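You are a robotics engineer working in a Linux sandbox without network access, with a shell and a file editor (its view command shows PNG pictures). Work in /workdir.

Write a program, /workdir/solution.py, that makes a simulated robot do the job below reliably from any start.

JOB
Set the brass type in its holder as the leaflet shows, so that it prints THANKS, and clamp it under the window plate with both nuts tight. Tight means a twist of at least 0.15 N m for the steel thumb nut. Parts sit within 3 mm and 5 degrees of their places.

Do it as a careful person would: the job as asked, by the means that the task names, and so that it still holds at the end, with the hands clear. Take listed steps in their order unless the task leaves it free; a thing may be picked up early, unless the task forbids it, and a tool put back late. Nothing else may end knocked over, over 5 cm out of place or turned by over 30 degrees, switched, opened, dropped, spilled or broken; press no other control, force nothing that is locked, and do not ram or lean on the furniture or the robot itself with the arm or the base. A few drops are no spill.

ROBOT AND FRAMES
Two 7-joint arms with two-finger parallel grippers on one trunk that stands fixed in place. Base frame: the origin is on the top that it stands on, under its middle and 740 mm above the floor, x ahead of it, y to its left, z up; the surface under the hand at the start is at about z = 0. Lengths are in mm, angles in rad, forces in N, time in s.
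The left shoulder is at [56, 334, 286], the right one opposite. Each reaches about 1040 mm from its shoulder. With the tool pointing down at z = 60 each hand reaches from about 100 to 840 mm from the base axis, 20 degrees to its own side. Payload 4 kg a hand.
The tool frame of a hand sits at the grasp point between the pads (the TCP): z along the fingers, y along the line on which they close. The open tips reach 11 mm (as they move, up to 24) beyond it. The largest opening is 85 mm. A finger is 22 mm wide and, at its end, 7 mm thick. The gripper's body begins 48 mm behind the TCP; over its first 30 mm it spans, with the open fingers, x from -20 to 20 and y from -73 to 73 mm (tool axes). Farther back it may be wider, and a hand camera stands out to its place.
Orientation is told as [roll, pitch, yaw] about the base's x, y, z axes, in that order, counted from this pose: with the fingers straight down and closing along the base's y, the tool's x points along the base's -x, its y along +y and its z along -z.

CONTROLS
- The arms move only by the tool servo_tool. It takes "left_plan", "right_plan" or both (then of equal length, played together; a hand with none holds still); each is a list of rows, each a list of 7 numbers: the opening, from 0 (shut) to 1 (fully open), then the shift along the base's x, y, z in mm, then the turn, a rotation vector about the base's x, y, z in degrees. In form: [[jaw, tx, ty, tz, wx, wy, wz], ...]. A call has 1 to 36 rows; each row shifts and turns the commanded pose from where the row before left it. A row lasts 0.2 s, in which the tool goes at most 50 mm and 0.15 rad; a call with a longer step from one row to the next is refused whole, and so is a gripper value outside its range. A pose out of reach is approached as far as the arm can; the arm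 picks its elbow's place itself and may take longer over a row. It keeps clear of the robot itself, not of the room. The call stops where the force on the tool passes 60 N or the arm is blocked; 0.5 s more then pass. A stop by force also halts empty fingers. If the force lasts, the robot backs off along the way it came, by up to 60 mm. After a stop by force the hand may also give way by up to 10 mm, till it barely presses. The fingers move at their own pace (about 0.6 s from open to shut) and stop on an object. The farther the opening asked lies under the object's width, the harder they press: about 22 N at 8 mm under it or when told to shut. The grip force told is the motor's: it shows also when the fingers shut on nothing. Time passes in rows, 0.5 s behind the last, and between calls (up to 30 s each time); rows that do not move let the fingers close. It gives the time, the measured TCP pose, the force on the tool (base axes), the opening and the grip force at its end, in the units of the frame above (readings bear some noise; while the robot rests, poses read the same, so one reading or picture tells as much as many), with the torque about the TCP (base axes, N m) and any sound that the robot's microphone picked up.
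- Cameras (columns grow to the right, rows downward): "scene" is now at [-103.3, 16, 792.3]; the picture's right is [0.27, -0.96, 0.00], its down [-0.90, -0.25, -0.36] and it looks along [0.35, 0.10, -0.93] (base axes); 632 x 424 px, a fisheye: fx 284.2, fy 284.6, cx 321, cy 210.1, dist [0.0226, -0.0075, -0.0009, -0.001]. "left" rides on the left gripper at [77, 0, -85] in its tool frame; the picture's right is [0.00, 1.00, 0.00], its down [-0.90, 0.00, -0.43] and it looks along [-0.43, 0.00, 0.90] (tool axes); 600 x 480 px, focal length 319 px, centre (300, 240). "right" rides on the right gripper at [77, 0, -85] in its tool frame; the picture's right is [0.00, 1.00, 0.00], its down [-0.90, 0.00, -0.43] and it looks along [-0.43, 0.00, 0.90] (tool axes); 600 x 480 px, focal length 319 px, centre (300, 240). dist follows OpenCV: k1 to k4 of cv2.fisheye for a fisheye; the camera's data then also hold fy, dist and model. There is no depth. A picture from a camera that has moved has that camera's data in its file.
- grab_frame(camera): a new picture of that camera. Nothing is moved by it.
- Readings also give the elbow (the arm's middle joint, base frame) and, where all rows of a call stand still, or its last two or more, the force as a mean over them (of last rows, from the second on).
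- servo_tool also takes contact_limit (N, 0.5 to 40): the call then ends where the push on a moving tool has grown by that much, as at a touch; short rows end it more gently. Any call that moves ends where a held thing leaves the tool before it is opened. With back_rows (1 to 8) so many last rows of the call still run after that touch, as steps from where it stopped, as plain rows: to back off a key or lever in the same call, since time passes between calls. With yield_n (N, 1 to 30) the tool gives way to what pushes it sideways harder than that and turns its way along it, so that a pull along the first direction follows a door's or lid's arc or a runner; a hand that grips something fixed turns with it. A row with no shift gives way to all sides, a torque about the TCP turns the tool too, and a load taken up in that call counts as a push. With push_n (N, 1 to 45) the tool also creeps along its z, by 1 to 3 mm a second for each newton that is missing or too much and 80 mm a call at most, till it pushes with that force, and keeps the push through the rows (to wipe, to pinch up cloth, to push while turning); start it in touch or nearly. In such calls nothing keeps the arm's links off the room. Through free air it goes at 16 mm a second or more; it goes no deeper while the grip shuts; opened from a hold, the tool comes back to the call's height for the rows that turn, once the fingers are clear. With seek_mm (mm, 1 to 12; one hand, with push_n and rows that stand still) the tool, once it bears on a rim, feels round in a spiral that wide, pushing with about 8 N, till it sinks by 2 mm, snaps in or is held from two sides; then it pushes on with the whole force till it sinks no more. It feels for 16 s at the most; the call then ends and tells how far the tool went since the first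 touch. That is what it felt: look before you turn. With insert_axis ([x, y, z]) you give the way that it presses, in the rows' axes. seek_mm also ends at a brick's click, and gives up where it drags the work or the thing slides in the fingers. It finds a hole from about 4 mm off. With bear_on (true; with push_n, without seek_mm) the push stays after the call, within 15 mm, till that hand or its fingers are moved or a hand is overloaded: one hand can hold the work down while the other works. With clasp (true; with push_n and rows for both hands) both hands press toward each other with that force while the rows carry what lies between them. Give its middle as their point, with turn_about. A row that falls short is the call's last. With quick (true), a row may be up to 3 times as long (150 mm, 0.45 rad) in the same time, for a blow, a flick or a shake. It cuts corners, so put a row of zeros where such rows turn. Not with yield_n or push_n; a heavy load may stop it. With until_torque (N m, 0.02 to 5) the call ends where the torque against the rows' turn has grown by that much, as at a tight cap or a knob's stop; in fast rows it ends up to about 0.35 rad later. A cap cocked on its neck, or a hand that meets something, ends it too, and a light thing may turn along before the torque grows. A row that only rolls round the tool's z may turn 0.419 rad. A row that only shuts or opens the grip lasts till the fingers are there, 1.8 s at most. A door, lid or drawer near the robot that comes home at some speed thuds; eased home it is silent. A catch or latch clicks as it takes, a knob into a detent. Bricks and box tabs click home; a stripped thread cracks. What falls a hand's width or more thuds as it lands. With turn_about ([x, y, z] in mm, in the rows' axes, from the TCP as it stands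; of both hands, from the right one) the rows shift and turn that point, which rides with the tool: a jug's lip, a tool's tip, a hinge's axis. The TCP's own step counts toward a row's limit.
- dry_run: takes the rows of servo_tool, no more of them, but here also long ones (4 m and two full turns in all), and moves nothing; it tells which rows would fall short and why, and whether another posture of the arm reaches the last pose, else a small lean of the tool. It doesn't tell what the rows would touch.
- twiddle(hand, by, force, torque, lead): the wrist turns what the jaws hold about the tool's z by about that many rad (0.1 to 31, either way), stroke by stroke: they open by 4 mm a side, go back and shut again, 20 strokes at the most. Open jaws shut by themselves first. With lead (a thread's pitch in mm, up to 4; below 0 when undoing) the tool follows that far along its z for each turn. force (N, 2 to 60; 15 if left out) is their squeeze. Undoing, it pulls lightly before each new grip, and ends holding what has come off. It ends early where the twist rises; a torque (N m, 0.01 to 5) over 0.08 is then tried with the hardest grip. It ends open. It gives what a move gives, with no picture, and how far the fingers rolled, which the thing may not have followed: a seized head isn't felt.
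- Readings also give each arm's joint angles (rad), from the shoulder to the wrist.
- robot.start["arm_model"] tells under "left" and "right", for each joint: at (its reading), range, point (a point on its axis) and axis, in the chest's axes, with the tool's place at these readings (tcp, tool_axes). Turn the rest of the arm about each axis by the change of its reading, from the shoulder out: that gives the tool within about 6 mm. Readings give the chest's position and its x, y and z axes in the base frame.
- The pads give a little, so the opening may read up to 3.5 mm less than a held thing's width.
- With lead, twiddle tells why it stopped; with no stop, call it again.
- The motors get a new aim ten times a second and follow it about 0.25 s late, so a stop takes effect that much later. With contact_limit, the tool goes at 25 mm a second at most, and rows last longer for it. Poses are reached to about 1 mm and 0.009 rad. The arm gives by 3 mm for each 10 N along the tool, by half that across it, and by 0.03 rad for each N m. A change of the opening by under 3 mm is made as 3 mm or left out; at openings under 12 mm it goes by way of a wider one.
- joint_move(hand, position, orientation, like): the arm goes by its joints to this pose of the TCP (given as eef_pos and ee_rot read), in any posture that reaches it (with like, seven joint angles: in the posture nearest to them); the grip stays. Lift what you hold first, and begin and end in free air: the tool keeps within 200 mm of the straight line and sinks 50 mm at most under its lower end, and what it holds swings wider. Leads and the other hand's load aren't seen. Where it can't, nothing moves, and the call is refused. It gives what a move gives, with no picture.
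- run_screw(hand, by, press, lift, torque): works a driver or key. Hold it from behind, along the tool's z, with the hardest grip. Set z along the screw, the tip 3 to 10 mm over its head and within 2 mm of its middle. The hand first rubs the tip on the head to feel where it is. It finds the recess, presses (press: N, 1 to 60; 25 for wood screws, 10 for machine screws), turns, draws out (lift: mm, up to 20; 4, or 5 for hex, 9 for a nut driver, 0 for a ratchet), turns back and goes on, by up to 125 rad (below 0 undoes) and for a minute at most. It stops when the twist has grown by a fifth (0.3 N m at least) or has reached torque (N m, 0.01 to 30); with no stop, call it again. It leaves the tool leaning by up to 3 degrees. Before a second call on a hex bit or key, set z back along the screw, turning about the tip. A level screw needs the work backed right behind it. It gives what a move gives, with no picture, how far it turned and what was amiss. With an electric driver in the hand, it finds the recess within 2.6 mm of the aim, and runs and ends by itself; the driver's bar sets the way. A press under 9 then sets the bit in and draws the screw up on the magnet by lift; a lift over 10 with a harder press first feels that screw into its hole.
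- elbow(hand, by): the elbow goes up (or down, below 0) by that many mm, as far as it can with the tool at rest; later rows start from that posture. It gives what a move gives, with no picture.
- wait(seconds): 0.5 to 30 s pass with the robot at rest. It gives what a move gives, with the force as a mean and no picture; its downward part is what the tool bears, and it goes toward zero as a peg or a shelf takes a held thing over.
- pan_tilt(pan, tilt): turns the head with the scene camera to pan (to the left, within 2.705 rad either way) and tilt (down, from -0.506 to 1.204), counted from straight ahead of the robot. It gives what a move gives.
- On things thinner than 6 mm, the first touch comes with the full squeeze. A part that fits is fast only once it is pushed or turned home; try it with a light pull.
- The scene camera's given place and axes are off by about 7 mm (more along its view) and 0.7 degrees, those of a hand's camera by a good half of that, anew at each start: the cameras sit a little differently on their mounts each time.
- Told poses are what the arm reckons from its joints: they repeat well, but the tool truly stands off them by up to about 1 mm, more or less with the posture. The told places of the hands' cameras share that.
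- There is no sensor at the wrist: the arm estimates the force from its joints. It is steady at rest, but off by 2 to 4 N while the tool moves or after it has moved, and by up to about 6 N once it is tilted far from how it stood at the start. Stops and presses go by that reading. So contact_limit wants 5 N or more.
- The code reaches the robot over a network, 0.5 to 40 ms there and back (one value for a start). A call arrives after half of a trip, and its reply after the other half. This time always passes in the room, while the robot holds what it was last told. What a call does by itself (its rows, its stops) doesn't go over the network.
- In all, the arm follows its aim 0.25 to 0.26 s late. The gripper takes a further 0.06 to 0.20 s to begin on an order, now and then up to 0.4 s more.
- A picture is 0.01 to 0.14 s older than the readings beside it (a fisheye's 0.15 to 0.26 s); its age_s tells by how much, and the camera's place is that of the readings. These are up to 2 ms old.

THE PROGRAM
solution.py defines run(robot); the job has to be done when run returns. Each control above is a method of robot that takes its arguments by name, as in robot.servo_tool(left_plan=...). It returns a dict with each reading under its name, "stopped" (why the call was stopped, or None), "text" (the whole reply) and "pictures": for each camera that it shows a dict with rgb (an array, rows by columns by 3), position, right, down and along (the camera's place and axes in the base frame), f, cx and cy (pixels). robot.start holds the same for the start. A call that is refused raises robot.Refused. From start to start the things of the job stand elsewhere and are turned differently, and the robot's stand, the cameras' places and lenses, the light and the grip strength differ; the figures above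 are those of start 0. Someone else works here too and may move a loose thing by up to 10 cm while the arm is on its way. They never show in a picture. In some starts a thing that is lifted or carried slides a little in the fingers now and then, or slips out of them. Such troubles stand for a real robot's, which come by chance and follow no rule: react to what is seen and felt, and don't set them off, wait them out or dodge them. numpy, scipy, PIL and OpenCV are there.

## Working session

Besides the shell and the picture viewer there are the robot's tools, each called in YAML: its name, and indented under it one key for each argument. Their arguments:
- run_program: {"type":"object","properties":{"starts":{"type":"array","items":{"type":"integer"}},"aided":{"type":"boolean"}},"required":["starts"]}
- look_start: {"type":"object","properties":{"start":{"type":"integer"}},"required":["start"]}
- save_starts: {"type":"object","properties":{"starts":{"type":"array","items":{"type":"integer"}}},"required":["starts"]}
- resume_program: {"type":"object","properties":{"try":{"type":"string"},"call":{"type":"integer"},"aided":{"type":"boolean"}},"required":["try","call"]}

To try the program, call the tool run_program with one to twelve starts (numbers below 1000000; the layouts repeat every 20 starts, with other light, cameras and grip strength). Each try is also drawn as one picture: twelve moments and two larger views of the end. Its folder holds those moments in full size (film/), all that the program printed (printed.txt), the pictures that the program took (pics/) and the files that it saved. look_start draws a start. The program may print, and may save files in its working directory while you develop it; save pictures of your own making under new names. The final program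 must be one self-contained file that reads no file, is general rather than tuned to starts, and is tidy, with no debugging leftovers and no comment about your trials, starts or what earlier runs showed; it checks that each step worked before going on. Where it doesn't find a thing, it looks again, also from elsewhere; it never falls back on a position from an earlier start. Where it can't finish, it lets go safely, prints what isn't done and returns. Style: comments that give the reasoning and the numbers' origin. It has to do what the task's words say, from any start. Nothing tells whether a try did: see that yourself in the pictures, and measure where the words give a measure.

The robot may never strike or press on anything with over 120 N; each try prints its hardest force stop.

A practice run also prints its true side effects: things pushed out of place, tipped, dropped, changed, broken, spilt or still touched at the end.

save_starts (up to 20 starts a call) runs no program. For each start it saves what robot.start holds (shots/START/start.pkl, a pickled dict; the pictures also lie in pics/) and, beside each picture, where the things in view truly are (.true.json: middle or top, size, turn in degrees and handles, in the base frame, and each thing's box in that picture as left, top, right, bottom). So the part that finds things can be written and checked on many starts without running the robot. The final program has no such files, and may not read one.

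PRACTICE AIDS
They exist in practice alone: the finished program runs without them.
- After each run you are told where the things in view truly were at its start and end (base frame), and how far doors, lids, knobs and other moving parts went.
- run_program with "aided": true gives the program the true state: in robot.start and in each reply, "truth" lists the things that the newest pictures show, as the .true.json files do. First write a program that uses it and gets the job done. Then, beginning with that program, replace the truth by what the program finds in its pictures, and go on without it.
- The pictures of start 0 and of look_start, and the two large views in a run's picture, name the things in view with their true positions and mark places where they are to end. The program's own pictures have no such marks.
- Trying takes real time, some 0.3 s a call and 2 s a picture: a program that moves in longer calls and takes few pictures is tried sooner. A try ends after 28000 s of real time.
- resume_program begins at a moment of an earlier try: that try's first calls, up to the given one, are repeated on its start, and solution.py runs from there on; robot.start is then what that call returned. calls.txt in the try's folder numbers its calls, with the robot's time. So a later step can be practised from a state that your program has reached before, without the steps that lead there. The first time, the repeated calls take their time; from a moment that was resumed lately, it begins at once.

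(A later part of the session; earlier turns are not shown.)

```bash
cd /workdir && ls && ls dev && wc -l dev/*.py && cat build.sh && cat dev/p0_*.py dev/p1_*.py
```

```text
__pycache__
build.sh
dev
pics
runs
shots
solution.py
start0
w
base.py
cases.py
collect.py
crop.py
ed.py
exp1.py
exp_base.py
fake.py
geo.py
lay.py
lib.py
m1.py
m2.py
m3.py
m4.py
m5.py
m6.py
m7.py
m8.py
m9.py
mont.py
p0_head.py
p1_parts.py
p2_kin.py
p3_fit.py
p4_find.py
p5_recognise.py
p6_hand.py
p7_bench.py
p8_job.py
t1.py
t2.py
t3.py
t4.py
t5.py
t6.py
t7.py
t8.py
t9.py
x_flip.py
x_jm.py
zlog.py
    39 dev/base.py
    22 dev/cases.py
    74 dev/collect.py
     6 dev/crop.py
     3 dev/ed.py
    43 dev/exp1.py
    42 dev/exp_base.py
     7 dev/fake.py
    66 dev/geo.py
    15 dev/lay.py
    40 dev/lib.py
    11 dev/m1.py
    18 dev/m2.py
    40 dev/m3.py
    13 dev/m4.py
    37 dev/m5.py
    23 dev/m6.py
    23 dev/m7.py
    24 dev/m8.py
    15 dev/m9.py
    15 dev/mont.py
   123 dev/p0_head.py
   175 dev/p1_parts.py
    47 dev/p2_kin.py
   183 dev/p3_fit.py
   113 dev/p4_find.py
   124 dev/p5_recognise.py
   304 dev/p6_hand.py
   213 dev/p7_bench.py
   317 dev/p8_job.py
    12 dev/t1.py
    24 dev/t2.py
    18 dev/t3.py
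    33 dev/t4.py
    27 dev/t5.py
    15 dev/t6.py
    18 dev/t7.py
     9 dev/t8.py
    13 dev/t9.py
    44 dev/x_flip.py
    13 dev/x_jm.py
    93 dev/zlog.py
  2494 total
#!/bin/sh
cd /workdir; cat dev/p[0-9]_*.py > solution.py
[ "$1" = final ] || cat dev/zlog.py >> solution.py
python3 -m py_compile solution.py
"""Sets the brass type for THANKS in its holder and clamps it under the window plate.

Lengths are in mm, angles in degrees unless a name says otherwise, and poses are 4 x 4 matrices in the base frame.
"""
import collections
import functools
import itertools

import cv2
import numpy as np
from scipy.spatial.transform import Rotation


class Trouble(Exception):
    """A step has not worked out; the job goes on from a fresh look. stray is a part whose place is now in doubt."""

    def __init__(self, what, stray=None):
        super().__init__(what)
        self.stray = stray


# ---------------------------------------------------------------- geometry

DOWN = np.diag([-1.0, 1.0, -1.0, 1.0])  # the tool's axes at zero roll, pitch and yaw


def shift(x=0.0, y=0.0, z=0.0):
    pose = np.eye(4)
    pose[:3, 3] = x, y, z
    return pose


def turn(x=0.0, y=0.0, z=0.0):
    """The pose that turns by this rotation vector."""
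    pose = np.eye(4)
    pose[:3, :3] = cv2.Rodrigues(np.radians(np.array([x, y, z], float)))[0]
    return pose


def pose_of(position, axes):
    """The pose with these x, y and z axes, which may have been rounded."""
    left, _, right = np.linalg.svd(np.transpose(axes))
    pose = shift(*position)
    pose[:3, :3] = left @ right
    return pose


def inverse(pose):
    return np.linalg.inv(pose)


def carry(pose, points):
    return np.asarray(points, float) @ pose[:3, :3].T + pose[:3, 3]


def rotation_vector(matrix):
    return np.degrees(Rotation.from_matrix(matrix[:3, :3]).as_rotvec())


def offset(origin, pose):
    """Shift and turn from one pose to another, in the first one's axes."""
    relative = inverse(origin) @ pose
    return np.r_[relative[:3, 3], rotation_vector(relative)]


def moved(pose, step):
    """The opposite of offset."""
    return pose @ shift(*step[:3]) @ turn(*step[3:])


def unit(vectors):
    return vectors / np.maximum(np.linalg.norm(vectors, axis=-1, keepdims=True), 1e-9)


def tilt(pose):
    """The angle between a pose's z and straight up."""
    return np.degrees(np.arccos(np.clip(pose[2, 2], -1, 1)))


def heading(pose):
    """The turn about the vertical that is left once the pose is stood upright the shortest way."""
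    return np.degrees(np.arctan2(pose[1, 0] - pose[0, 1], pose[0, 0] + pose[1, 1]))


def levelled(pose, z):
    return shift(*pose[:2, 3], z) @ turn(z=heading(pose))


def gap(first, second):
    """The distance between two poses, seen from above."""
    return np.linalg.norm(first[:2, 3] - second[:2, 3])


def box(x, y, z):
    """A box as its lowest and its highest corner; a single number is a size about zero."""
    return np.sort([np.array([-.5, .5]) * span if np.isscalar(span) else span for span in (x, y, z)], axis=1).T


def corners(extent):
    return np.array(list(itertools.product(*extent.T)))


def skin(extent, spacing):
    """Points all over the faces of a box."""
    axes = [np.linspace(low, high, int(np.ceil((high - low) / spacing)) + 1) for low, high in extent.T]
    grid = np.stack(np.meshgrid(*axes), -1).reshape(-1, 3)
    return grid[np.isclose(grid[:, None], extent).any((1, 2))]


def box_distance(extent, points):
    """How far points lie outside a box; below zero inside it."""
    beyond = np.maximum(extent[0] - points, points - extent[1])
    return np.linalg.norm(np.maximum(beyond, 0), axis=-1) + np.minimum(beyond.max(-1), 0)


def box_hides(extent, eye, points):
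    """Which of the lines from the eye to these points pass through a box."""
    rays = points - eye
    reach = (extent[:, None] - eye) / np.where(abs(rays) < 1e-9, 1e-9, rays)
    enter, leave = reach.min(0).max(1), reach.max(0).min(1)
    return (enter < leave) & (enter < 1) & (leave > 0)




# ---------------------------------------------------------------- the parts
# Their sizes were measured by fitting edges in close pictures from several sides. Each part has its own axes,
# with z up. A type's and a nut's origin is its middle; that of the others is the middle of the top face.

WORD = "THANKS"
BOARD_TOP = 8.0  # above the table
HOLDER_HEIGHT = 17.0
HOLDER_TOP = BOARD_TOP + HOLDER_HEIGHT
POCKET_LENGTH, POCKET_WIDTH, POCKET_DEPTH = 127.7, 31.2, 7.0
STUD_X, STUD_HEIGHT = 101.0, 15.0
PLATE_WIDTH, PLATE_THICKNESS = 52.0, 5.0
PLATE_REST = 23.0  # its top, while it lies on the two blocks of the board
TYPE_HEIGHT, BODY_WIDTH, FOOT_WIDTH, FOOT_HEIGHT = 22.0, 22.0, 30.0, 7.0  # the glyph stands 1 mm higher
NUT_WIDTH, NUT_HEIGHT = 22.0, 10.0
PITCH = 1.0  # of the M6 thread
LEAFLET_LEAN = 28.0  # back from the vertical

# Each type's thickness along x, and its mirrored glyph: the outline, then any hole. Y and L are spares.
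HALF_S = np.array([(-6.7, 5.5), (-4.2, 3.3), (-2.6, 4.7), (0.0, 5.2), (2.6, 4.7), (3.9, 3.4), (2.4, 2.0), (-2.5, 1.4),
                   (-5.7, 0.1), (-7.2, -2.4), (-7.1, -4.7), (-5.8, -6.7), (-3.0, -8.2), (0.0, -8.5), (3.0, -8.1),
                   (5.2, -7.0)])
TYPES = {
    "T": (19.8, [(-8.3, 8.5), (-8.3, 5.2), (-1.6, 5.2), (-1.6, -8.5), (1.6, -8.5), (1.6, 5.2), (8.3, 5.2), (8.3, 8.5)]),
    "H": (21.0, [(-8.9, 8.5), (-8.9, -8.5), (-5.5, -8.5), (-5.5, -1.6), (5.5, -1.6), (5.5, -8.5), (8.9, -8.5),
                 (8.9, 8.5), (5.5, 8.5), (5.5, 1.6), (-5.5, 1.6), (-5.5, 8.5)]),
    "A": (23.2, [(-10.0, -8.5), (-6.4, -8.5), (-4.8, -5.4), (4.8, -5.4), (6.4, -8.5), (10.0, -8.5), (2.3, 8.5),
                 (-2.3, 8.5)], [(-3.4, -2.1), (0.0, 5.4), (3.4, -2.1)]),
    "N": (21.7, [(-9.3, -8.5), (-5.3, -8.5), (5.9, 4.1), (5.9, -8.5), (9.3, -8.5), (9.3, 8.5), (5.3, 8.5), (-5.9, -4.1),
                 (-5.9, 8.5), (-9.3, 8.5)]),
    "K": (20.4, [(8.6, -8.5), (8.6, 8.5), (5.3, 8.5), (5.3, 0.6), (-3.8, 8.5), (-8.7, 8.5), (-0.4, 1.2), (-8.6, -8.5),
                 (-4.2, -8.5), (2.1, -0.9), (5.3, -3.7), (5.3, -8.5)]),
    "S": (17.6, np.r_[HALF_S, -HALF_S]),
    "Y": (21.6, [(-9.3, 8.5), (-1.7, -1.4), (-1.7, -8.5), (1.7, -8.5), (1.7, -1.4), (9.3, 8.5), (5.0, 8.5), (0.0, 1.9),
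                 (-5.0, 8.5)]),
    "L": (16.6, [(6.7, 8.5), (3.4, 8.5), (3.4, -5.2), (-6.7, -5.2), (-6.7, -8.5), (6.7, -8.5)]),
}


class Shape:
    """Boxes that a part fills, rounded off by a radius, and the points of its edges (see line)."""

    def __init__(self, solids, edges=(), radius=0.0):
        self.solids, self.radius = solids, radius
        self.corners = np.concatenate([corners(solid) for solid in solids])
        self.edges = np.reshape(list(itertools.chain(*edges)), (-1, 4, 3))

    def skin(self):
        return np.concatenate([skin(solid, 6) for solid in self.solids])


class Thing:
    """A shape at a pose. A type is named by its letter, or "type" while its glyph has not been read."""

    def __init__(self, name, pose, shape=None):
        self.name, self.pose, self.shape = name, pose, shape or SHAPES[name]

    @property
    def position(self):
        return self.pose[:3, 3]

    def corners(self):
        return carry(self.pose, self.shape.corners)

    def distance(self, points):
        local = carry(inverse(self.pose), points)
        return np.min([box_distance(solid, local) for solid in self.shape.solids], axis=0) - self.shape.radius

    def touches(self, points, margin):
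        """Whether any point comes within the margin. A box round the whole thing rules most of them out first."""
        ends, room = self.corners(), margin + self.shape.radius
        for axis in (2, 0, 1):
            points = points[(points[:, axis] < ends[:, axis].max() + room)
                            & (points[:, axis] > ends[:, axis].min() - room)]
        return len(points) > 0 and self.distance(points).min() < margin

    def hides(self, eye, points):
        """Which points it hides from an eye. Its boxes shrink a hair, so that their own edges show."""
        back = inverse(self.pose)
        eye, points = carry(back, eye), carry(back, points)
        growth = np.array([[-1], [1]]) * (self.shape.radius - 0.1)
        return np.any([box_hides(solid + growth, eye, points) for solid in self.shape.solids], axis=0)


def line(start, end, spacing, facing=(0, 0, 0)):
    """Points along an edge, each with its direction and two sides from which it shows (zero for any side)."""
    along = np.subtract(end, start)
    count = max(1, round(np.linalg.norm(along) / spacing))
    return [[start + along * (index + 0.5) / count, unit(along), facing, facing] for index in range(count)]


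def loop(outline, spacing, side=0):
    """A closed edge. A level, anticlockwise one may show from outside (side 1) or from inside (-1) alone."""
    return [point for start, end in zip(outline, np.roll(outline, -1, axis=0))
            for point in line(start, end, spacing, side * np.cross(end - start, (0, 0, 1)))]


def prism(outline, depth, spacing):
    ridges = [point for start in outline for point in line(start, start + depth, spacing)]
    return loop(outline, spacing) + loop(outline + depth, spacing) + ridges


def level(points, z):
    return np.c_[points, np.full(len(points), z)]


def rectangle(length, width):
    return level([(-1, -1), (1, -1), (1, 1), (-1, 1)], 0) * (length / 2, width / 2, 0)


def spokes(count):
    angles = np.arange(count) * 2 * np.pi / count
    return level(np.c_[np.cos(angles), np.sin(angles)], 0)


def circle(x, z, radius, count, facing=(0, 0, 0), outward=False):
    return [[(x, 0, z) + radius * spoke, np.cross((0, 0, 1), spoke), facing, spoke if outward else facing]
            for spoke in spokes(count)]


def framed(outer, inner, height):
    """The four boxes round an opening."""
    (length, width), (inner_length, inner_width) = np.divide(outer, 2), np.divide(inner, 2)
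    return [solid for side in (-1, 1) for solid in (box((side * inner_length, side * length), 2 * width, (-height, 0)),
                                                    box(2 * length, (side * inner_width, side * width), (-height, 0)))]


def glyph_edges(glyph, spacing):
    """The black glyph's outline is its lower edge on the near side, else its upper one."""
    return [loop(level(outline, TYPE_HEIGHT / 2 + z), spacing, side)
            for outline in glyph for z, side in ((0, 1), (1, -1))]


def type_shape(thickness, *glyph):
    """A body on a wider foot."""
    top, shoulder = TYPE_HEIGHT / 2, FOOT_HEIGHT - TYPE_HEIGHT / 2
    half = [(FOOT_WIDTH / 2, -top), (FOOT_WIDTH / 2, shoulder), (BODY_WIDTH / 2, shoulder), (BODY_WIDTH / 2, top)]
    profile = np.array([(-thickness / 2, side * y, z) for side in (1, -1) for y, z in half[::side]])
    edges = [prism(profile, (thickness, 0, 0), 3), *glyph_edges(glyph, 2.5)]
    return Shape([box(thickness, BODY_WIDTH, TYPE_HEIGHT), box(thickness, FOOT_WIDTH, (-top, shoulder))], edges)


def holder_shape():
    outer, pocket = (236, 46), (POCKET_LENGTH, POCKET_WIDTH)
    solids = framed(outer, pocket, HOLDER_HEIGHT) + [box(*pocket, (-HOLDER_HEIGHT, -POCKET_DEPTH))]
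    solids += [box((x - 3, x + 3), 6, (0, STUD_HEIGHT)) for x in (-STUD_X, STUD_X)]
    return Shape(solids, [loop(rectangle(*outer), 5), prism(rectangle(*pocket), (0, 0, -POCKET_DEPTH), 5)])


def plate_shape():
    outer, window = (232, PLATE_WIDTH), (129, 24)
    edges = [prism(rectangle(*size), (0, 0, -PLATE_THICKNESS), 5) for size in (outer, window)]
    return Shape(framed(outer, window, PLATE_THICKNESS), edges + [circle(x, 0, 3.3, 8) for x in (-STUD_X, STUD_X)])


def nut_shape():
    """Both faces look the same, but the thread only takes it with its z up."""
    edges = [circle(0, side * NUT_HEIGHT / 2, radius, count, (0, 0, side), outward) for side in (-1, 1)
             for radius, count, outward in ((10.9, 28, True), (3.1, 12, False))]
    return Shape([box(20, 9, NUT_HEIGHT), box(9, 20, NUT_HEIGHT), box(15.5, 15.5, NUT_HEIGHT)], edges)


SHAPES = {letter: type_shape(*sizes) for letter, sizes in TYPES.items()}
GLYPHS = {letter: Shape(SHAPES[letter].solids, glyph_edges(glyph, 1.5)) for letter, (_, *glyph) in TYPES.items()}
SHAPES.update(type=type_shape(20.5), holder=holder_shape(), plate=plate_shape(), nut=nut_shape(),
              blocks=Shape([box((x - 6, x + 6), 38, (-15, -PLATE_THICKNESS)) for x in (-78, 78)]),
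              lump=Shape([box(0, 0, 0)], radius=18),  # brass that has not been made out
              board=Shape([box(700, 300, (-BOARD_TOP, 0))], [loop(rectangle(700, 300), 15)]))
KNURL = Shape(SHAPES["nut"].solids,  # the grooves round a nut
              [line(11 * spoke - (0, 0, 4.5), 11 * spoke + (0, 0, 4.5), 3, spoke) for spoke in spokes(24)])
```

```bash
cd /workdir && cat dev/p2_*.py dev/p3_*.py
```

```text
MAST = box((-60, 10), 60, (0, 800))  # which carries the head, as the hand cameras show it


class Arm:
    """An arm's kinematics, from the model in robot.start."""

    def __init__(self, model, chest):
        self.zero = np.array(model["at"])
        self.limits = np.array(model["range"])
        self.points = carry(chest, model["point"])
        self.axes = unit(np.array(model["axis"]) @ chest[:3, :3].T)
        self.tool = chest @ pose_of(model["tcp"], model["tool_axes"])

    def forward(self, angles):
        """The tool's pose, and a point and an axis of each joint."""
        pose, points, axes = np.eye(4), [], []
        for point, axis, angle in zip(self.points, self.axes, np.degrees(angles - self.zero)):
            points.append(carry(pose, point))
            axes.append(pose[:3, :3] @ axis)
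            pose = pose @ shift(*point) @ turn(*axis * angle) @ shift(*-point)
        return pose @ self.tool, np.array(points), np.array(axes)

    def spares_mast(self, angles):
        """Whether the links, about 55 mm in radius, pass the mast. From above they make a line to the wrist."""
        return box_distance(MAST, np.linspace(*self.forward(angles)[1][[1, 5]], 30)).min() > 62

    def posture(self, pose):
        """Joint angles that reach a pose with the elbow straight up (third joint at zero), or None."""
        angles = np.radians([0.0, 20, 0, 110, 0, 50, 0])  # bent, with the tool down: its joints sum to 180
        for joint, column in ((0, 3), (6, 1)):  # first swing the arm towards the pose, then roll the tool
            tool, points, axes = self.forward(angles)
            have, want = (p[:2, column] - points[0, :2] * (column == 3) for p in (tool, pose))
            angles[joint] = np.sign(axes[joint, 2]) * np.arctan2(have[0] * want[1] - have[1] * want[0], have @ want)
        free = [0, 1, 3, 4, 5, 6]
        for _ in range(40):
            tool, points, axes = self.forward(angles)
            error = np.r_[(pose - tool)[:3, 3] / 300, np.radians(rotation_vector(pose @ inverse(tool)))]
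            if np.linalg.norm(error) < 1e-3:
                angles = (angles + np.pi) % (2 * np.pi) - np.pi
                spare = np.minimum(angles - self.limits[:, 0], self.limits[:, 1] - angles)
                return angles if spare.min() > 0.06 and self.spares_mast(angles) else None
            jacobian = np.c_[np.cross(axes, tool[:3, 3] - points) / 300, axes][free].T
            step = np.linalg.solve(jacobian.T @ jacobian + 1e-3 * np.eye(6), jacobian.T @ error)
            angles[free] += step / max(1, abs(step).max() / 0.5)
        return None




# ---------------------------------------------------------------- pictures and fitting

def finger_reach(opening):
    """How far the tips stand beyond the TCP: the fingers swing on 57 mm links (fitted to touches on the board)."""
    return np.sqrt(57.0 ** 2 - (opening / 2 - 4.9) ** 2) - 32.3


def finger_boxes(opening):
    """Pad, backing and linkage of both fingers, in the tool's axes, as outlined in the hand camera's picture."""
    half, tip = opening / 2, finger_reach(opening)
    return [solid for side in (-1, 1) for solid in (
        box(22, (side * half, side * (half + 7.5)), (tip - 37.5, tip)),
        box(16, (side * half, side * (half + 13.5)), (tip - 45, tip - 6)),
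        box(40, (side * (half - 1), side * min(half + 50, 73)), (-100, tip - 39)))]


class Camera:
    """What has been learned about a hand's camera."""

    def __init__(self, picture, tool):
        # Its place is reckoned from the tool's: the place told with each picture strays from that by up to 1 mm.
        self.place = inverse(tool) @ pose_of(picture["position"], [picture[key] for key in ("right", "down", "along")])
        self.mount = np.eye(4)  # from where it is said to be to where it is
        self.bias = np.eye(4)  # from the base frame as its arm reckons it to the one that both arms share
        self.felt = np.zeros(2, np.float32)  # the tint of the board's felt, which takes out the colour cast


class View:
    """A picture from a hand's camera."""

    def __init__(self, picture, camera, tool, opening):
        self.camera = camera
        self.image = picture["rgb"].astype(np.float32)
        self.told = inverse(camera.bias) @ tool @ camera.place
        self.focal = picture["f"]
        self.centre = np.array([picture["cx"], picture["cy"]]) - 0.5  # pixels are counted from their middles here
        self.free = np.zeros(self.image.shape[:2], bool)
        self.free[4:440, 4:-4] = True  # the palm covers the rows below
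        self.free &= ~self.silhouette(tool, finger_boxes(opening), 0.5)

    @property
    def pose(self):
        return self.camera.bias @ self.told @ self.camera.mount

    @property
    def eye(self):
        return self.pose[:3, 3]

    def project(self, points):
        local = carry(inverse(self.pose), points)
        return self.centre + self.focal * local[..., :2] / np.maximum(local[..., 2:], 1.0)

    def shows(self, pixels):
        """Which pixels lie in the picture and clear of the hand."""
        columns, rows = np.moveaxis(np.clip(pixels.round(), 0, np.array(self.free.shape[::-1]) - 1).astype(int), -1, 0)
        return self.free[rows, columns]

    def silhouette(self, pose, solids, margin=0.0):
        """The pixels that these boxes cover."""
        mask = np.zeros(self.free.shape, np.uint8)
        for solid in solids:
            pixels = self.project(carry(pose, corners(solid + [[-margin], [margin]])))
            cv2.fillConvexPoly(mask, cv2.convexHull((16 * pixels).astype(np.int32)), 1, shift=4)
        return mask > 0

    def beside(self, things, margin):
        """The pixels that show none of these things."""
        return ~np.any([~self.free] + [self.silhouette(one.pose, one.shape.solids, margin) for one in things], axis=0)

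    def tint(self):
        """Log of red and of blue over green, less the felt's: shade and exposure drop out of it."""
        logs = np.log(blur(self.image, 0.7) + 4)
        return logs[..., ::2] - logs[..., 1:2] - self.camera.felt

    def brass(self):
        """Brass lacks blue (tint -1 or less; the table's is -0.16) but not red. Its glints are a pale yellow."""
        red, blue = np.moveaxis(self.tint(), -1, 0)
        glint = (self.image[..., :2].min(-1) > 225) & (blue < -0.25)
        return (blue < -0.65) & (red > 0) | glint

    def grain(self):
        """The direction of the edges, as a doubled angle so that the sign of the contrast drops out."""
        right, down = (cv2.Sobel(blur(self.image, 0.8), -1, *order, scale=1 / 8) for order in ((1, 0), (0, 1)))
        field = np.dstack([np.sum(right ** 2 - down ** 2, -1), np.sum(2 * right * down, -1)])
        return blur(field / (np.sum(right ** 2 + down ** 2, -1)[..., None] + 6.0 ** 2), 1.0)


def blur(image, sigma):
    return cv2.GaussianBlur(image.astype(np.float32), (0, 0), sigma)


def sample(image, pixels, method=cv2.INTER_LINEAR):
    return cv2.remap(image, pixels.astype(np.float32), None, method, borderMode=cv2.BORDER_REPLICATE)


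def sight(thing, view, others=()):
    """The edge points that a view shows: where they are on the thing and in the picture, and their normals there."""
    points, tangents, *facings = np.moveaxis(thing.shape.edges, 1, 0)
    eye, world = view.eye, carry(thing.pose, points)
    pixels = view.project(world)
    seen = view.shows(pixels) & (np.sum((carry(inverse(thing.pose), eye) - points) * facings, axis=-1).max(0) >= 0)
    for body in (thing, *others):
        seen[seen] = ~body.hides(eye, world[seen])
    points, pixels = points[seen], pixels[seen]
    along = unit(view.project(carry(thing.pose, points + 0.1 * tangents[seen])) - pixels)
    return points, pixels, along[:, ::-1] * (1, -1)


def distinct(pixels, normals):
    """Which edge points have no other edge running within 2.5 pixels of them; such pairs blur into one."""
    apart = pixels[:, None] - pixels
    across = abs(np.sum(apart * normals[:, None], axis=-1))
    near = np.sum(apart ** 2, axis=-1) < 7 ** 2
    return ~(near & (across > 0.8) & (across < 2.5) & (abs(normals @ normals.T) > 0.97)).any(1)


def find_edges(view, pixels, normals, reach):
    """The strongest colour step along each normal, the nearer the better: its distance in pixels and its height."""
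    steps = np.arange(-reach - 1, reach + 1.01, 0.5)
    lines = pixels[:, None] + steps[:, None] * normals[:, None]
    aside = (normals[:, ::-1] * (1, -1))[:, None]
    profile = sum(sample(view.image, lines + shift_by * aside, cv2.INTER_CUBIC) for shift_by in (-1.3, 0, 1.3)) / 3
    slope, steps = np.linalg.norm(profile[:, 2:] - profile[:, :-2], axis=-1), steps[1:-1]
    before, here, after = slope[:, :-2], slope[:, 1:-1], slope[:, 2:]
    peaks = np.where((here >= before) & (here > after), here, 0)
    best = np.arange(len(pixels)), np.argmax(np.sqrt(peaks) * np.exp(-0.5 * (steps[1:-1] / reach) ** 2), axis=1)
    vertex = 0.25 * (before - after)[best] / np.minimum((before - 2 * here + after)[best], -1e-6)
    return steps[1:-1][best[1]] + vertex, peaks[best]


def fit(things, views, spread, reaches=(6, 4, 3, 2, 2), others=(), riders=(), calibrate=False):
    """Moves things till their edges lie on those in the views; with calibrate, also the camera on its mount.

    spread tells how far they may be off, along and about their own axes; reaches, how many pixels are searched in
    each round. Riders move as one with a single thing and add their edges to it. Returns for each thing the share
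    of its edge points in view that were met within a pixel.
    """
    if not views:
        raise Trouble(f"there is no clear view of the {things[0].name}")
    camera = views[0].camera
    priors = [thing.pose for thing in things] + [camera.mount]
    mount_spread = np.array([5, 5, 8, 0.6, 0.6, 0.6]) * (1 if calibrate else 1e-5)  # a good half of 7 mm and 0.7 deg
    stiffness = np.r_[np.tile(spread, len(things)), mount_spread] ** -2.0
    for reach in reaches:
        rows, misses, owners = [np.zeros((0, len(stiffness)))], [[]], [[]]
        for (index, thing), rider, view in itertools.product(enumerate(things), (None, *riders), views):
            member = rider or thing
            points, pixels, normals = sight(member, view, [body for body in others if body is not member])
            keep = distinct(pixels, normals)
            if not keep.any():
                continue
            points = carry(inverse(thing.pose) @ member.pose, points[keep])
            pixels, normals = pixels[keep], normals[keep]
            miss, height = find_edges(view, pixels, normals, reach)
            relative = inverse(view.pose) @ thing.pose
            local = carry(relative, points)
            slope = np.c_[normals, -np.sum(normals * local[:, :2], axis=1) / local[:, 2]] * view.focal / local[:, 2:]
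            pull = slope @ relative[:3, :3]
            row = np.zeros((len(points), len(stiffness)))
            row[:, 6 * index:6 * index + 6] = np.c_[pull, np.radians(np.cross(points, pull))]
            row[:, -6:] = -np.c_[slope, np.radians(np.cross(local, slope))]
            rows.append(row)
            misses.append(np.where(height > 3, miss, 1e3))  # a lower step is just grain
            owners.append(np.full(len(points), index))
        rows, misses, owners = np.concatenate(rows), np.concatenate(misses), np.concatenate(owners)
        poses = [thing.pose for thing in things] + [camera.mount]
        drift, step = np.concatenate(list(map(offset, priors, poses))), np.zeros(len(stiffness))
        for width in (0.6, 0.4, 0.25, 0.25):  # ever less heed is paid to the points that stay off
            weights = (reach / 2) ** -2 / (1 + ((misses - rows @ step) / (width * reach)) ** 2)
            step = np.linalg.solve(rows.T @ (rows * weights[:, None]) + np.diag(stiffness),
                                   rows.T @ (weights * misses) - stiffness * drift)
        for thing, change in zip(things, step.reshape(-1, 6)):
            thing.pose = moved(thing.pose, change)
        for rider in riders:
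            rider.pose = things[0].pose @ inverse(poses[0]) @ rider.pose
        if calibrate:
            camera.mount = moved(camera.mount, step[-6:])
    met = abs(misses - rows @ step) < 1
    return [np.sum(met & (owners == index)) / max(20, np.sum(owners == index)) for index in range(len(things))]
```

```bash
cd /workdir && cat dev/p4_*.py dev/p5_*.py
```

```text
# ---------------------------------------------------------------- finding things

CELL = 2.0
GRID = np.mgrid[-60:620:CELL, -520:520:CELL].transpose(1, 2, 0)  # the part of the table that the hands can work on
TEAL, STEEL = (-0.62, -0.08), (0.10, -0.03)  # the tints of the plate and the holder (see View.tint)


def likeness(tint, wanted, tolerance):
    return np.exp(-np.sum((cv2.blur(tint, (3, 3)) - np.float32(wanted)) ** 2, axis=-1) / tolerance ** 2)


class Survey:
    """Views from high up, laid over one another on the table's grid. They tell roughly where things are."""

    def __init__(self, views, blockers):
        self.views, self.seen = views, []
        points = self.points(15).reshape(-1, 3)
        for view in views:
            seen = view.shows(view.project(points))
            for body in blockers:
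                seen[seen] = ~body.hides(view.eye, points[seen])
            self.seen.append(seen.reshape(GRID.shape[:2]))

    @staticmethod
    def points(z):
        return np.dstack([GRID, np.full(GRID.shape[:2], z)])

    def flatten(self, view, image, z):
        return sample(image, view.project(self.points(z)))

    def mean(self, maps):
        return sum(one * seen for one, seen in zip(maps, self.seen)) / np.maximum(np.sum(self.seen, axis=0), 1)

    def balance(self):
        """Learns each camera's tint of the felt, which is the bluer of the two large areas, felt and table."""
        for camera in {view.camera for view in self.views}:
            tints = np.concatenate([self.flatten(view, view.tint(), 0)[seen]
                                    for view, seen in zip(self.views, self.seen) if view.camera is camera])
            warmth = tints[:, 0] - tints[:, 1]
            camera.felt += np.median(tints[warmth < np.percentile(warmth, (15, 80)).mean()], axis=0)

    def rectangle(self, name, tint, tolerance, z):
        """The thing at the pose where its outline best parts its tint inside from other tints outside."""
        match = self.mean([self.flatten(view, likeness(view.tint(), tint, tolerance), z) for view in self.views])
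        match = cv2.resize(match.astype(np.float32), None, fx=0.5, fy=0.5, interpolation=cv2.INTER_AREA)
        outline = box(*np.ptp(Thing(name, np.eye(4)).corners()[:, :2], axis=0), 1e3)
        span = int(outline[1, 0] / CELL / 2) + 25
        around = level(np.mgrid[-span:span + 1, -span:span + 1].reshape(2, -1).T * 2 * CELL, 0)
        best = -1.0, None
        for angle in np.arange(0, 180, 2.0):
            depth = box_distance(outline, carry(turn(z=-angle), around)).reshape(2 * span + 1, -1)
            inside, outside = (depth < 0) & (depth > -16), (depth >= 0) & (depth < 16)
            score = cv2.filter2D(match, -1, inside / inside.sum() - outside / outside.sum(),
                                 borderType=cv2.BORDER_CONSTANT)
            row, column = np.unravel_index(score.argmax(), score.shape)
            if score.max() > best[0]:
                best = score.max(), shift(*GRID[2 * row, 2 * column] + CELL / 2, z) @ turn(z=angle)
        return Thing(name, best[1])

    def leaflet(self, board):
        """The leaflet's stand as a slab: of all slopes behind the board, the one on which the views agree best."""
        printed = level(np.mgrid[20:130:3.0, -200:200:3.0].reshape(2, -1).T, 0)
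        prints = [blur(view.image[..., 1], 1) - blur(view.image[..., 1], 5) for view in self.views]

        def accord(pose):
            pixels = [view.project(carry(pose, printed))[None] for view in self.views]
            values = np.array([sample(image, at) * view.shows(at)
                               for view, image, at in zip(self.views, prints, pixels)])
            return np.sum(values.sum(0) ** 2) / max(np.sum(values ** 2), 1)

        edge = shift(board.corners()[:, 0].max(), board.position[1])
        slopes = [edge @ shift(x) @ turn(z=angle) @ turn(y=LEAFLET_LEAN - 90)
                  for x in np.arange(0, 100, 2.0) for angle in range(-6, 7, 2)]
        return Thing("leaflet", max(slopes, key=accord), Shape([box((-300, 310), 1400, (-300, 0))]))

    def peaks(self, score, floor, z, known):
        """The places where a score peaks, best first, away from the things that are known."""
        points, found = self.points(z), []
        score = np.where(np.any(self.seen, axis=0), score, 0)
        for thing in known:
            score[thing.distance(points) < 8] = 0
        while score.max() > floor and len(found) < 12:
            found.append(points[np.unravel_index(score.argmax(), score.shape)])
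            score[np.linalg.norm(points - found[-1], axis=-1) < 24] = 0
        return found

    def brass_spots(self, parts, room):
        """The places of brass that none of these parts accounts for."""
        masks = [(view.brass & view.beside(parts, 2)).astype(np.float32) for view in self.views]
        brass = self.mean([self.flatten(view, mask, 18) for view, mask in zip(self.views, masks)])
        return self.peaks(blur(brass, 5 / CELL), 0.45, 18, room)

    def steel_spots(self, board, known):
        """Patches of a nut's size that differ from the felt or the table round them; steel may look dark or white."""
        points = self.points(0)
        beyond = box_distance(board.shape.solids[0] * (1, 1, 1e3), carry(inverse(board.pose), points))
        bare = np.min([thing.distance(self.points(13)) for thing in known], axis=0) > 8
        contrasts = []
        for view, seen in zip(self.views, self.seen):
            flat = self.flatten(view, np.dstack([np.log(view.image[..., 1] + 4) / 0.5, view.tint() / 0.2]), 13)
            contrast = np.ones(beyond.shape)
            for side in (-1, 1):  # within 4 mm of the board's edge, either may show
                ground = (side * beyond > 4) & seen & bare
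                usual = blur(flat * ground[..., None], 12) / (blur(ground, 12)[..., None] + 1e-6)
                contrast = np.where(side * beyond > -4, np.minimum(contrast, np.linalg.norm(flat - usual, axis=-1)),
                                    contrast)
            contrasts.append(contrast)
        contrast = blur(self.mean(contrasts) * bare, 4 / CELL)
        ring = [np.roll(contrast, (22 / CELL * spoke[:2]).round().astype(int), (0, 1)) for spoke in spokes(12)]
        trust = np.minimum(np.sum(self.seen, axis=0) / 2, 1)
        return self.peaks((contrast - np.percentile(ring, 85, axis=0)) * trust, 0.25, 13, known)


def attitudes(tilts, spins):
    """Turns that tip a part by each of these angles, to all sides in steps of about 20 degrees."""
    return [turn(z=side) @ turn(y=angle) @ turn(z=spin) for angle in tilts for spin in spins
            for side in np.linspace(0, 360, int(1 + 18 * np.sin(np.radians(angle))), endpoint=False)]


def doubled(normals):
    """Directions as doubled angles, like View.grain."""
    return np.c_[normals[:, 0] ** 2 - normals[:, 1] ** 2, 2 * normals.prod(1)].astype(np.float32)


def suggest(name, spot, turns, views, count):
    """The things near a spot whose edges best match the views, when each view may shift them by up to 26 pixels."""
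    windows = [np.lib.stride_tricks.sliding_window_view(np.pad(view.grain, ((26, 26), (26, 26), (0, 0))), (53, 53),
                                                        (0, 1))[..., ::2, ::2] for view in views]
    shifts = np.mgrid[-26:27:2, -26:27:2][::-1].reshape(2, -1).T
    nearness = np.exp(-np.sum(shifts ** 2, axis=1) / 60 ** 2)
    shape, ranked = Shape(KNURL.solids, [KNURL.edges, SHAPES[name].edges]) if name == "nut" else None, []
    for attitude in turns:
        thing, score = Thing(name, shift(*spot) @ attitude, shape), 0
        planes, levels = [0.3 * np.eye(3)], [0.3 * spot]
        for view, window in zip(views, windows):
            _, pixels, normals = sight(thing, view)
            columns, rows = pixels.round().astype(int).T
            match = np.tensordot(doubled(normals), window[rows, columns]).ravel() * nearness / (len(pixels) + 10)
            ray = view.pose[:3, :3] @ unit(np.r_[view.project(spot) + shifts[match.argmax()] - view.centre, view.focal])
            planes.append(4 * (np.eye(3) - np.outer(ray, ray)))
            levels.append(planes[-1] @ view.eye)
            score += match.max()
        thing.pose[:3, 3] = np.linalg.lstsq(np.concatenate(planes), np.concatenate(levels), rcond=None)[0]
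        ranked.append((score, Thing(name, thing.pose)))
    return [thing for _, thing in sorted(ranked, key=lambda entry: -entry[0])[:count]]


def agreement(thing, views, others):
    """How well the pictures' grain runs along a thing's edges, from -1 to 1."""
    products = []
    for view in views:
        _, pixels, normals = sight(thing, view, others)
        columns, rows = pixels.round().astype(int).T
        products.extend(np.sum(doubled(normals) * view.grain[rows, columns], axis=1))
    return sum(products) / (len(products) + 10)


def stencil(letter):
    """A type's top face in cells of 0.5 mm, rows along y: 0 on the glyph and 1 round it."""
    thickness, *glyph = TYPES[letter]
    size = np.array([round(thickness) - 2, BODY_WIDTH - 2])
    fine = np.ones((10 * size[::-1]).astype(int), np.float32)
    cv2.fillPoly(fine, [(10 * (outline + size / 2) - 0.5).round().astype(np.int32) for outline in glyph], 0)
    return blur(cv2.resize(fine, None, fx=0.2, fy=0.2, interpolation=cv2.INTER_AREA), 1)


STENCILS = {letter: stencil(letter) for letter in TYPES}


def read_glyph(thing, views):
    """The letter on a type, turned and shifted to suit its glyph, and how well that correlates (0 if out of sight)."""
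    face = np.dstack([*np.mgrid[-13.25:13.5:0.5, -13.25:13.5:0.5][::-1], np.full((54, 54), TYPE_HEIGHT / 2 + 0.5)])
    patch = np.zeros((54, 54), np.float32)
    for view in views:
        pixels = view.project(carry(thing.pose, face))
        facing = unit(view.eye - thing.position) @ thing.pose[:3, 2]
        if facing > 0.35 and view.shows(pixels[9:-9, 9:-9]).mean() > 0.9:
            red = sample(view.image[..., 0], pixels)
            patch += facing ** 2 * np.minimum(red / (np.percentile(red[9:-9, 9:-9], 75) + 1), 1.1)
    best = thing, 0.0
    for letter, quarter in itertools.product(TYPES, range(4)):
        match = cv2.matchTemplate(np.rot90(patch, quarter).copy(), STENCILS[letter], cv2.TM_CCOEFF_NORMED)
        if match.max() > best[1]:
            y, x = (np.unravel_index(match.argmax(), match.shape) - (np.array(match.shape) - 1) / 2) / 2
            best = Thing(letter, thing.pose @ turn(z=90 * quarter) @ shift(x, y)), match.max()
    return best


def cover(thing, views, others):
    """How well a type's outline, less its top face, and the brass near it cover each other in the views."""
    both = either = 0
    for view in views:
        outline, near, top = (view.silhouette(thing.pose, solids) for solids in (
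            thing.shape.solids, [box(34, 40, 34)], [box(19, 19, (11, 12))]))
        counted = near & (view.brass | ~top) & (outline | view.beside(others, 0)) & view.free
        both += np.sum(outline & view.brass & counted)
        either += np.sum((outline | view.brass) & counted)
    return both / max(either, 1)


def hollowness(nut, views):
    """How much darker a nut's hole is than its face, in the views that look onto a face."""
    face, darkness = np.r_[[(0, 0, 0)], 7 * spokes(12)], [0]
    for view, side in itertools.product(views, (-1, 1)):
        if side * unit(view.eye - nut.position) @ nut.pose[:3, 2] > 0.25:
            pixels = view.project(carry(nut.pose @ shift(z=side * NUT_HEIGHT / 2), face))
            hole, *ring = sample(view.image[..., 1], pixels[None])[0] + 5
            darkness.append(1 - hole / np.percentile(ring, 25))
    return max(darkness)


UPRIGHT = (3, 3, 3, 0.2, 0.2, 12)  # how far a suggestion may be off, if it stands level
ANYHOW = (3, 3, 3, 12, 12, 12)


def recognise(name, spot, views, others):
    """The type or nut at a spot, or None. Most stand upright, so that is tried first and wins a close call.

    Edges met and a second sign (brass covered, or a dark hole) count 1 each at best. A true pose makes about 1.7.
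    """
    spins, steepest = ((0,), 90) if name == "nut" else (range(0, 180, 15), 180)
    best, best_score = None, 1.25
    for tilts, spread, count, bonus in (((0,), UPRIGHT, 3, 0.1), (range(15, steepest + 1, 15), ANYHOW, 24, 0)):
        for thing in suggest(name, spot, attitudes(tilts, spins), views, count):
            fit([thing], views, spread, (8, 6, 4, 3), others)
            if name == "type":
                letter, match = read_glyph(thing, views)
                thing = letter if match > 0.75 else thing
            score = bonus + fit([thing], views, spread, (4, 3, 2, 2), others)[0]
            score += min(1.5 * hollowness(thing, views), 0.85) if name == "nut" else cover(thing, views, others)
            if score > best_score and (spread is UPRIGHT or tilt(thing.pose) > 10):  # leaning makes for 15 or more
                best, best_score = thing, score
        if best and best.name in TYPES and best_score > 1.6:
            break
    return best
```

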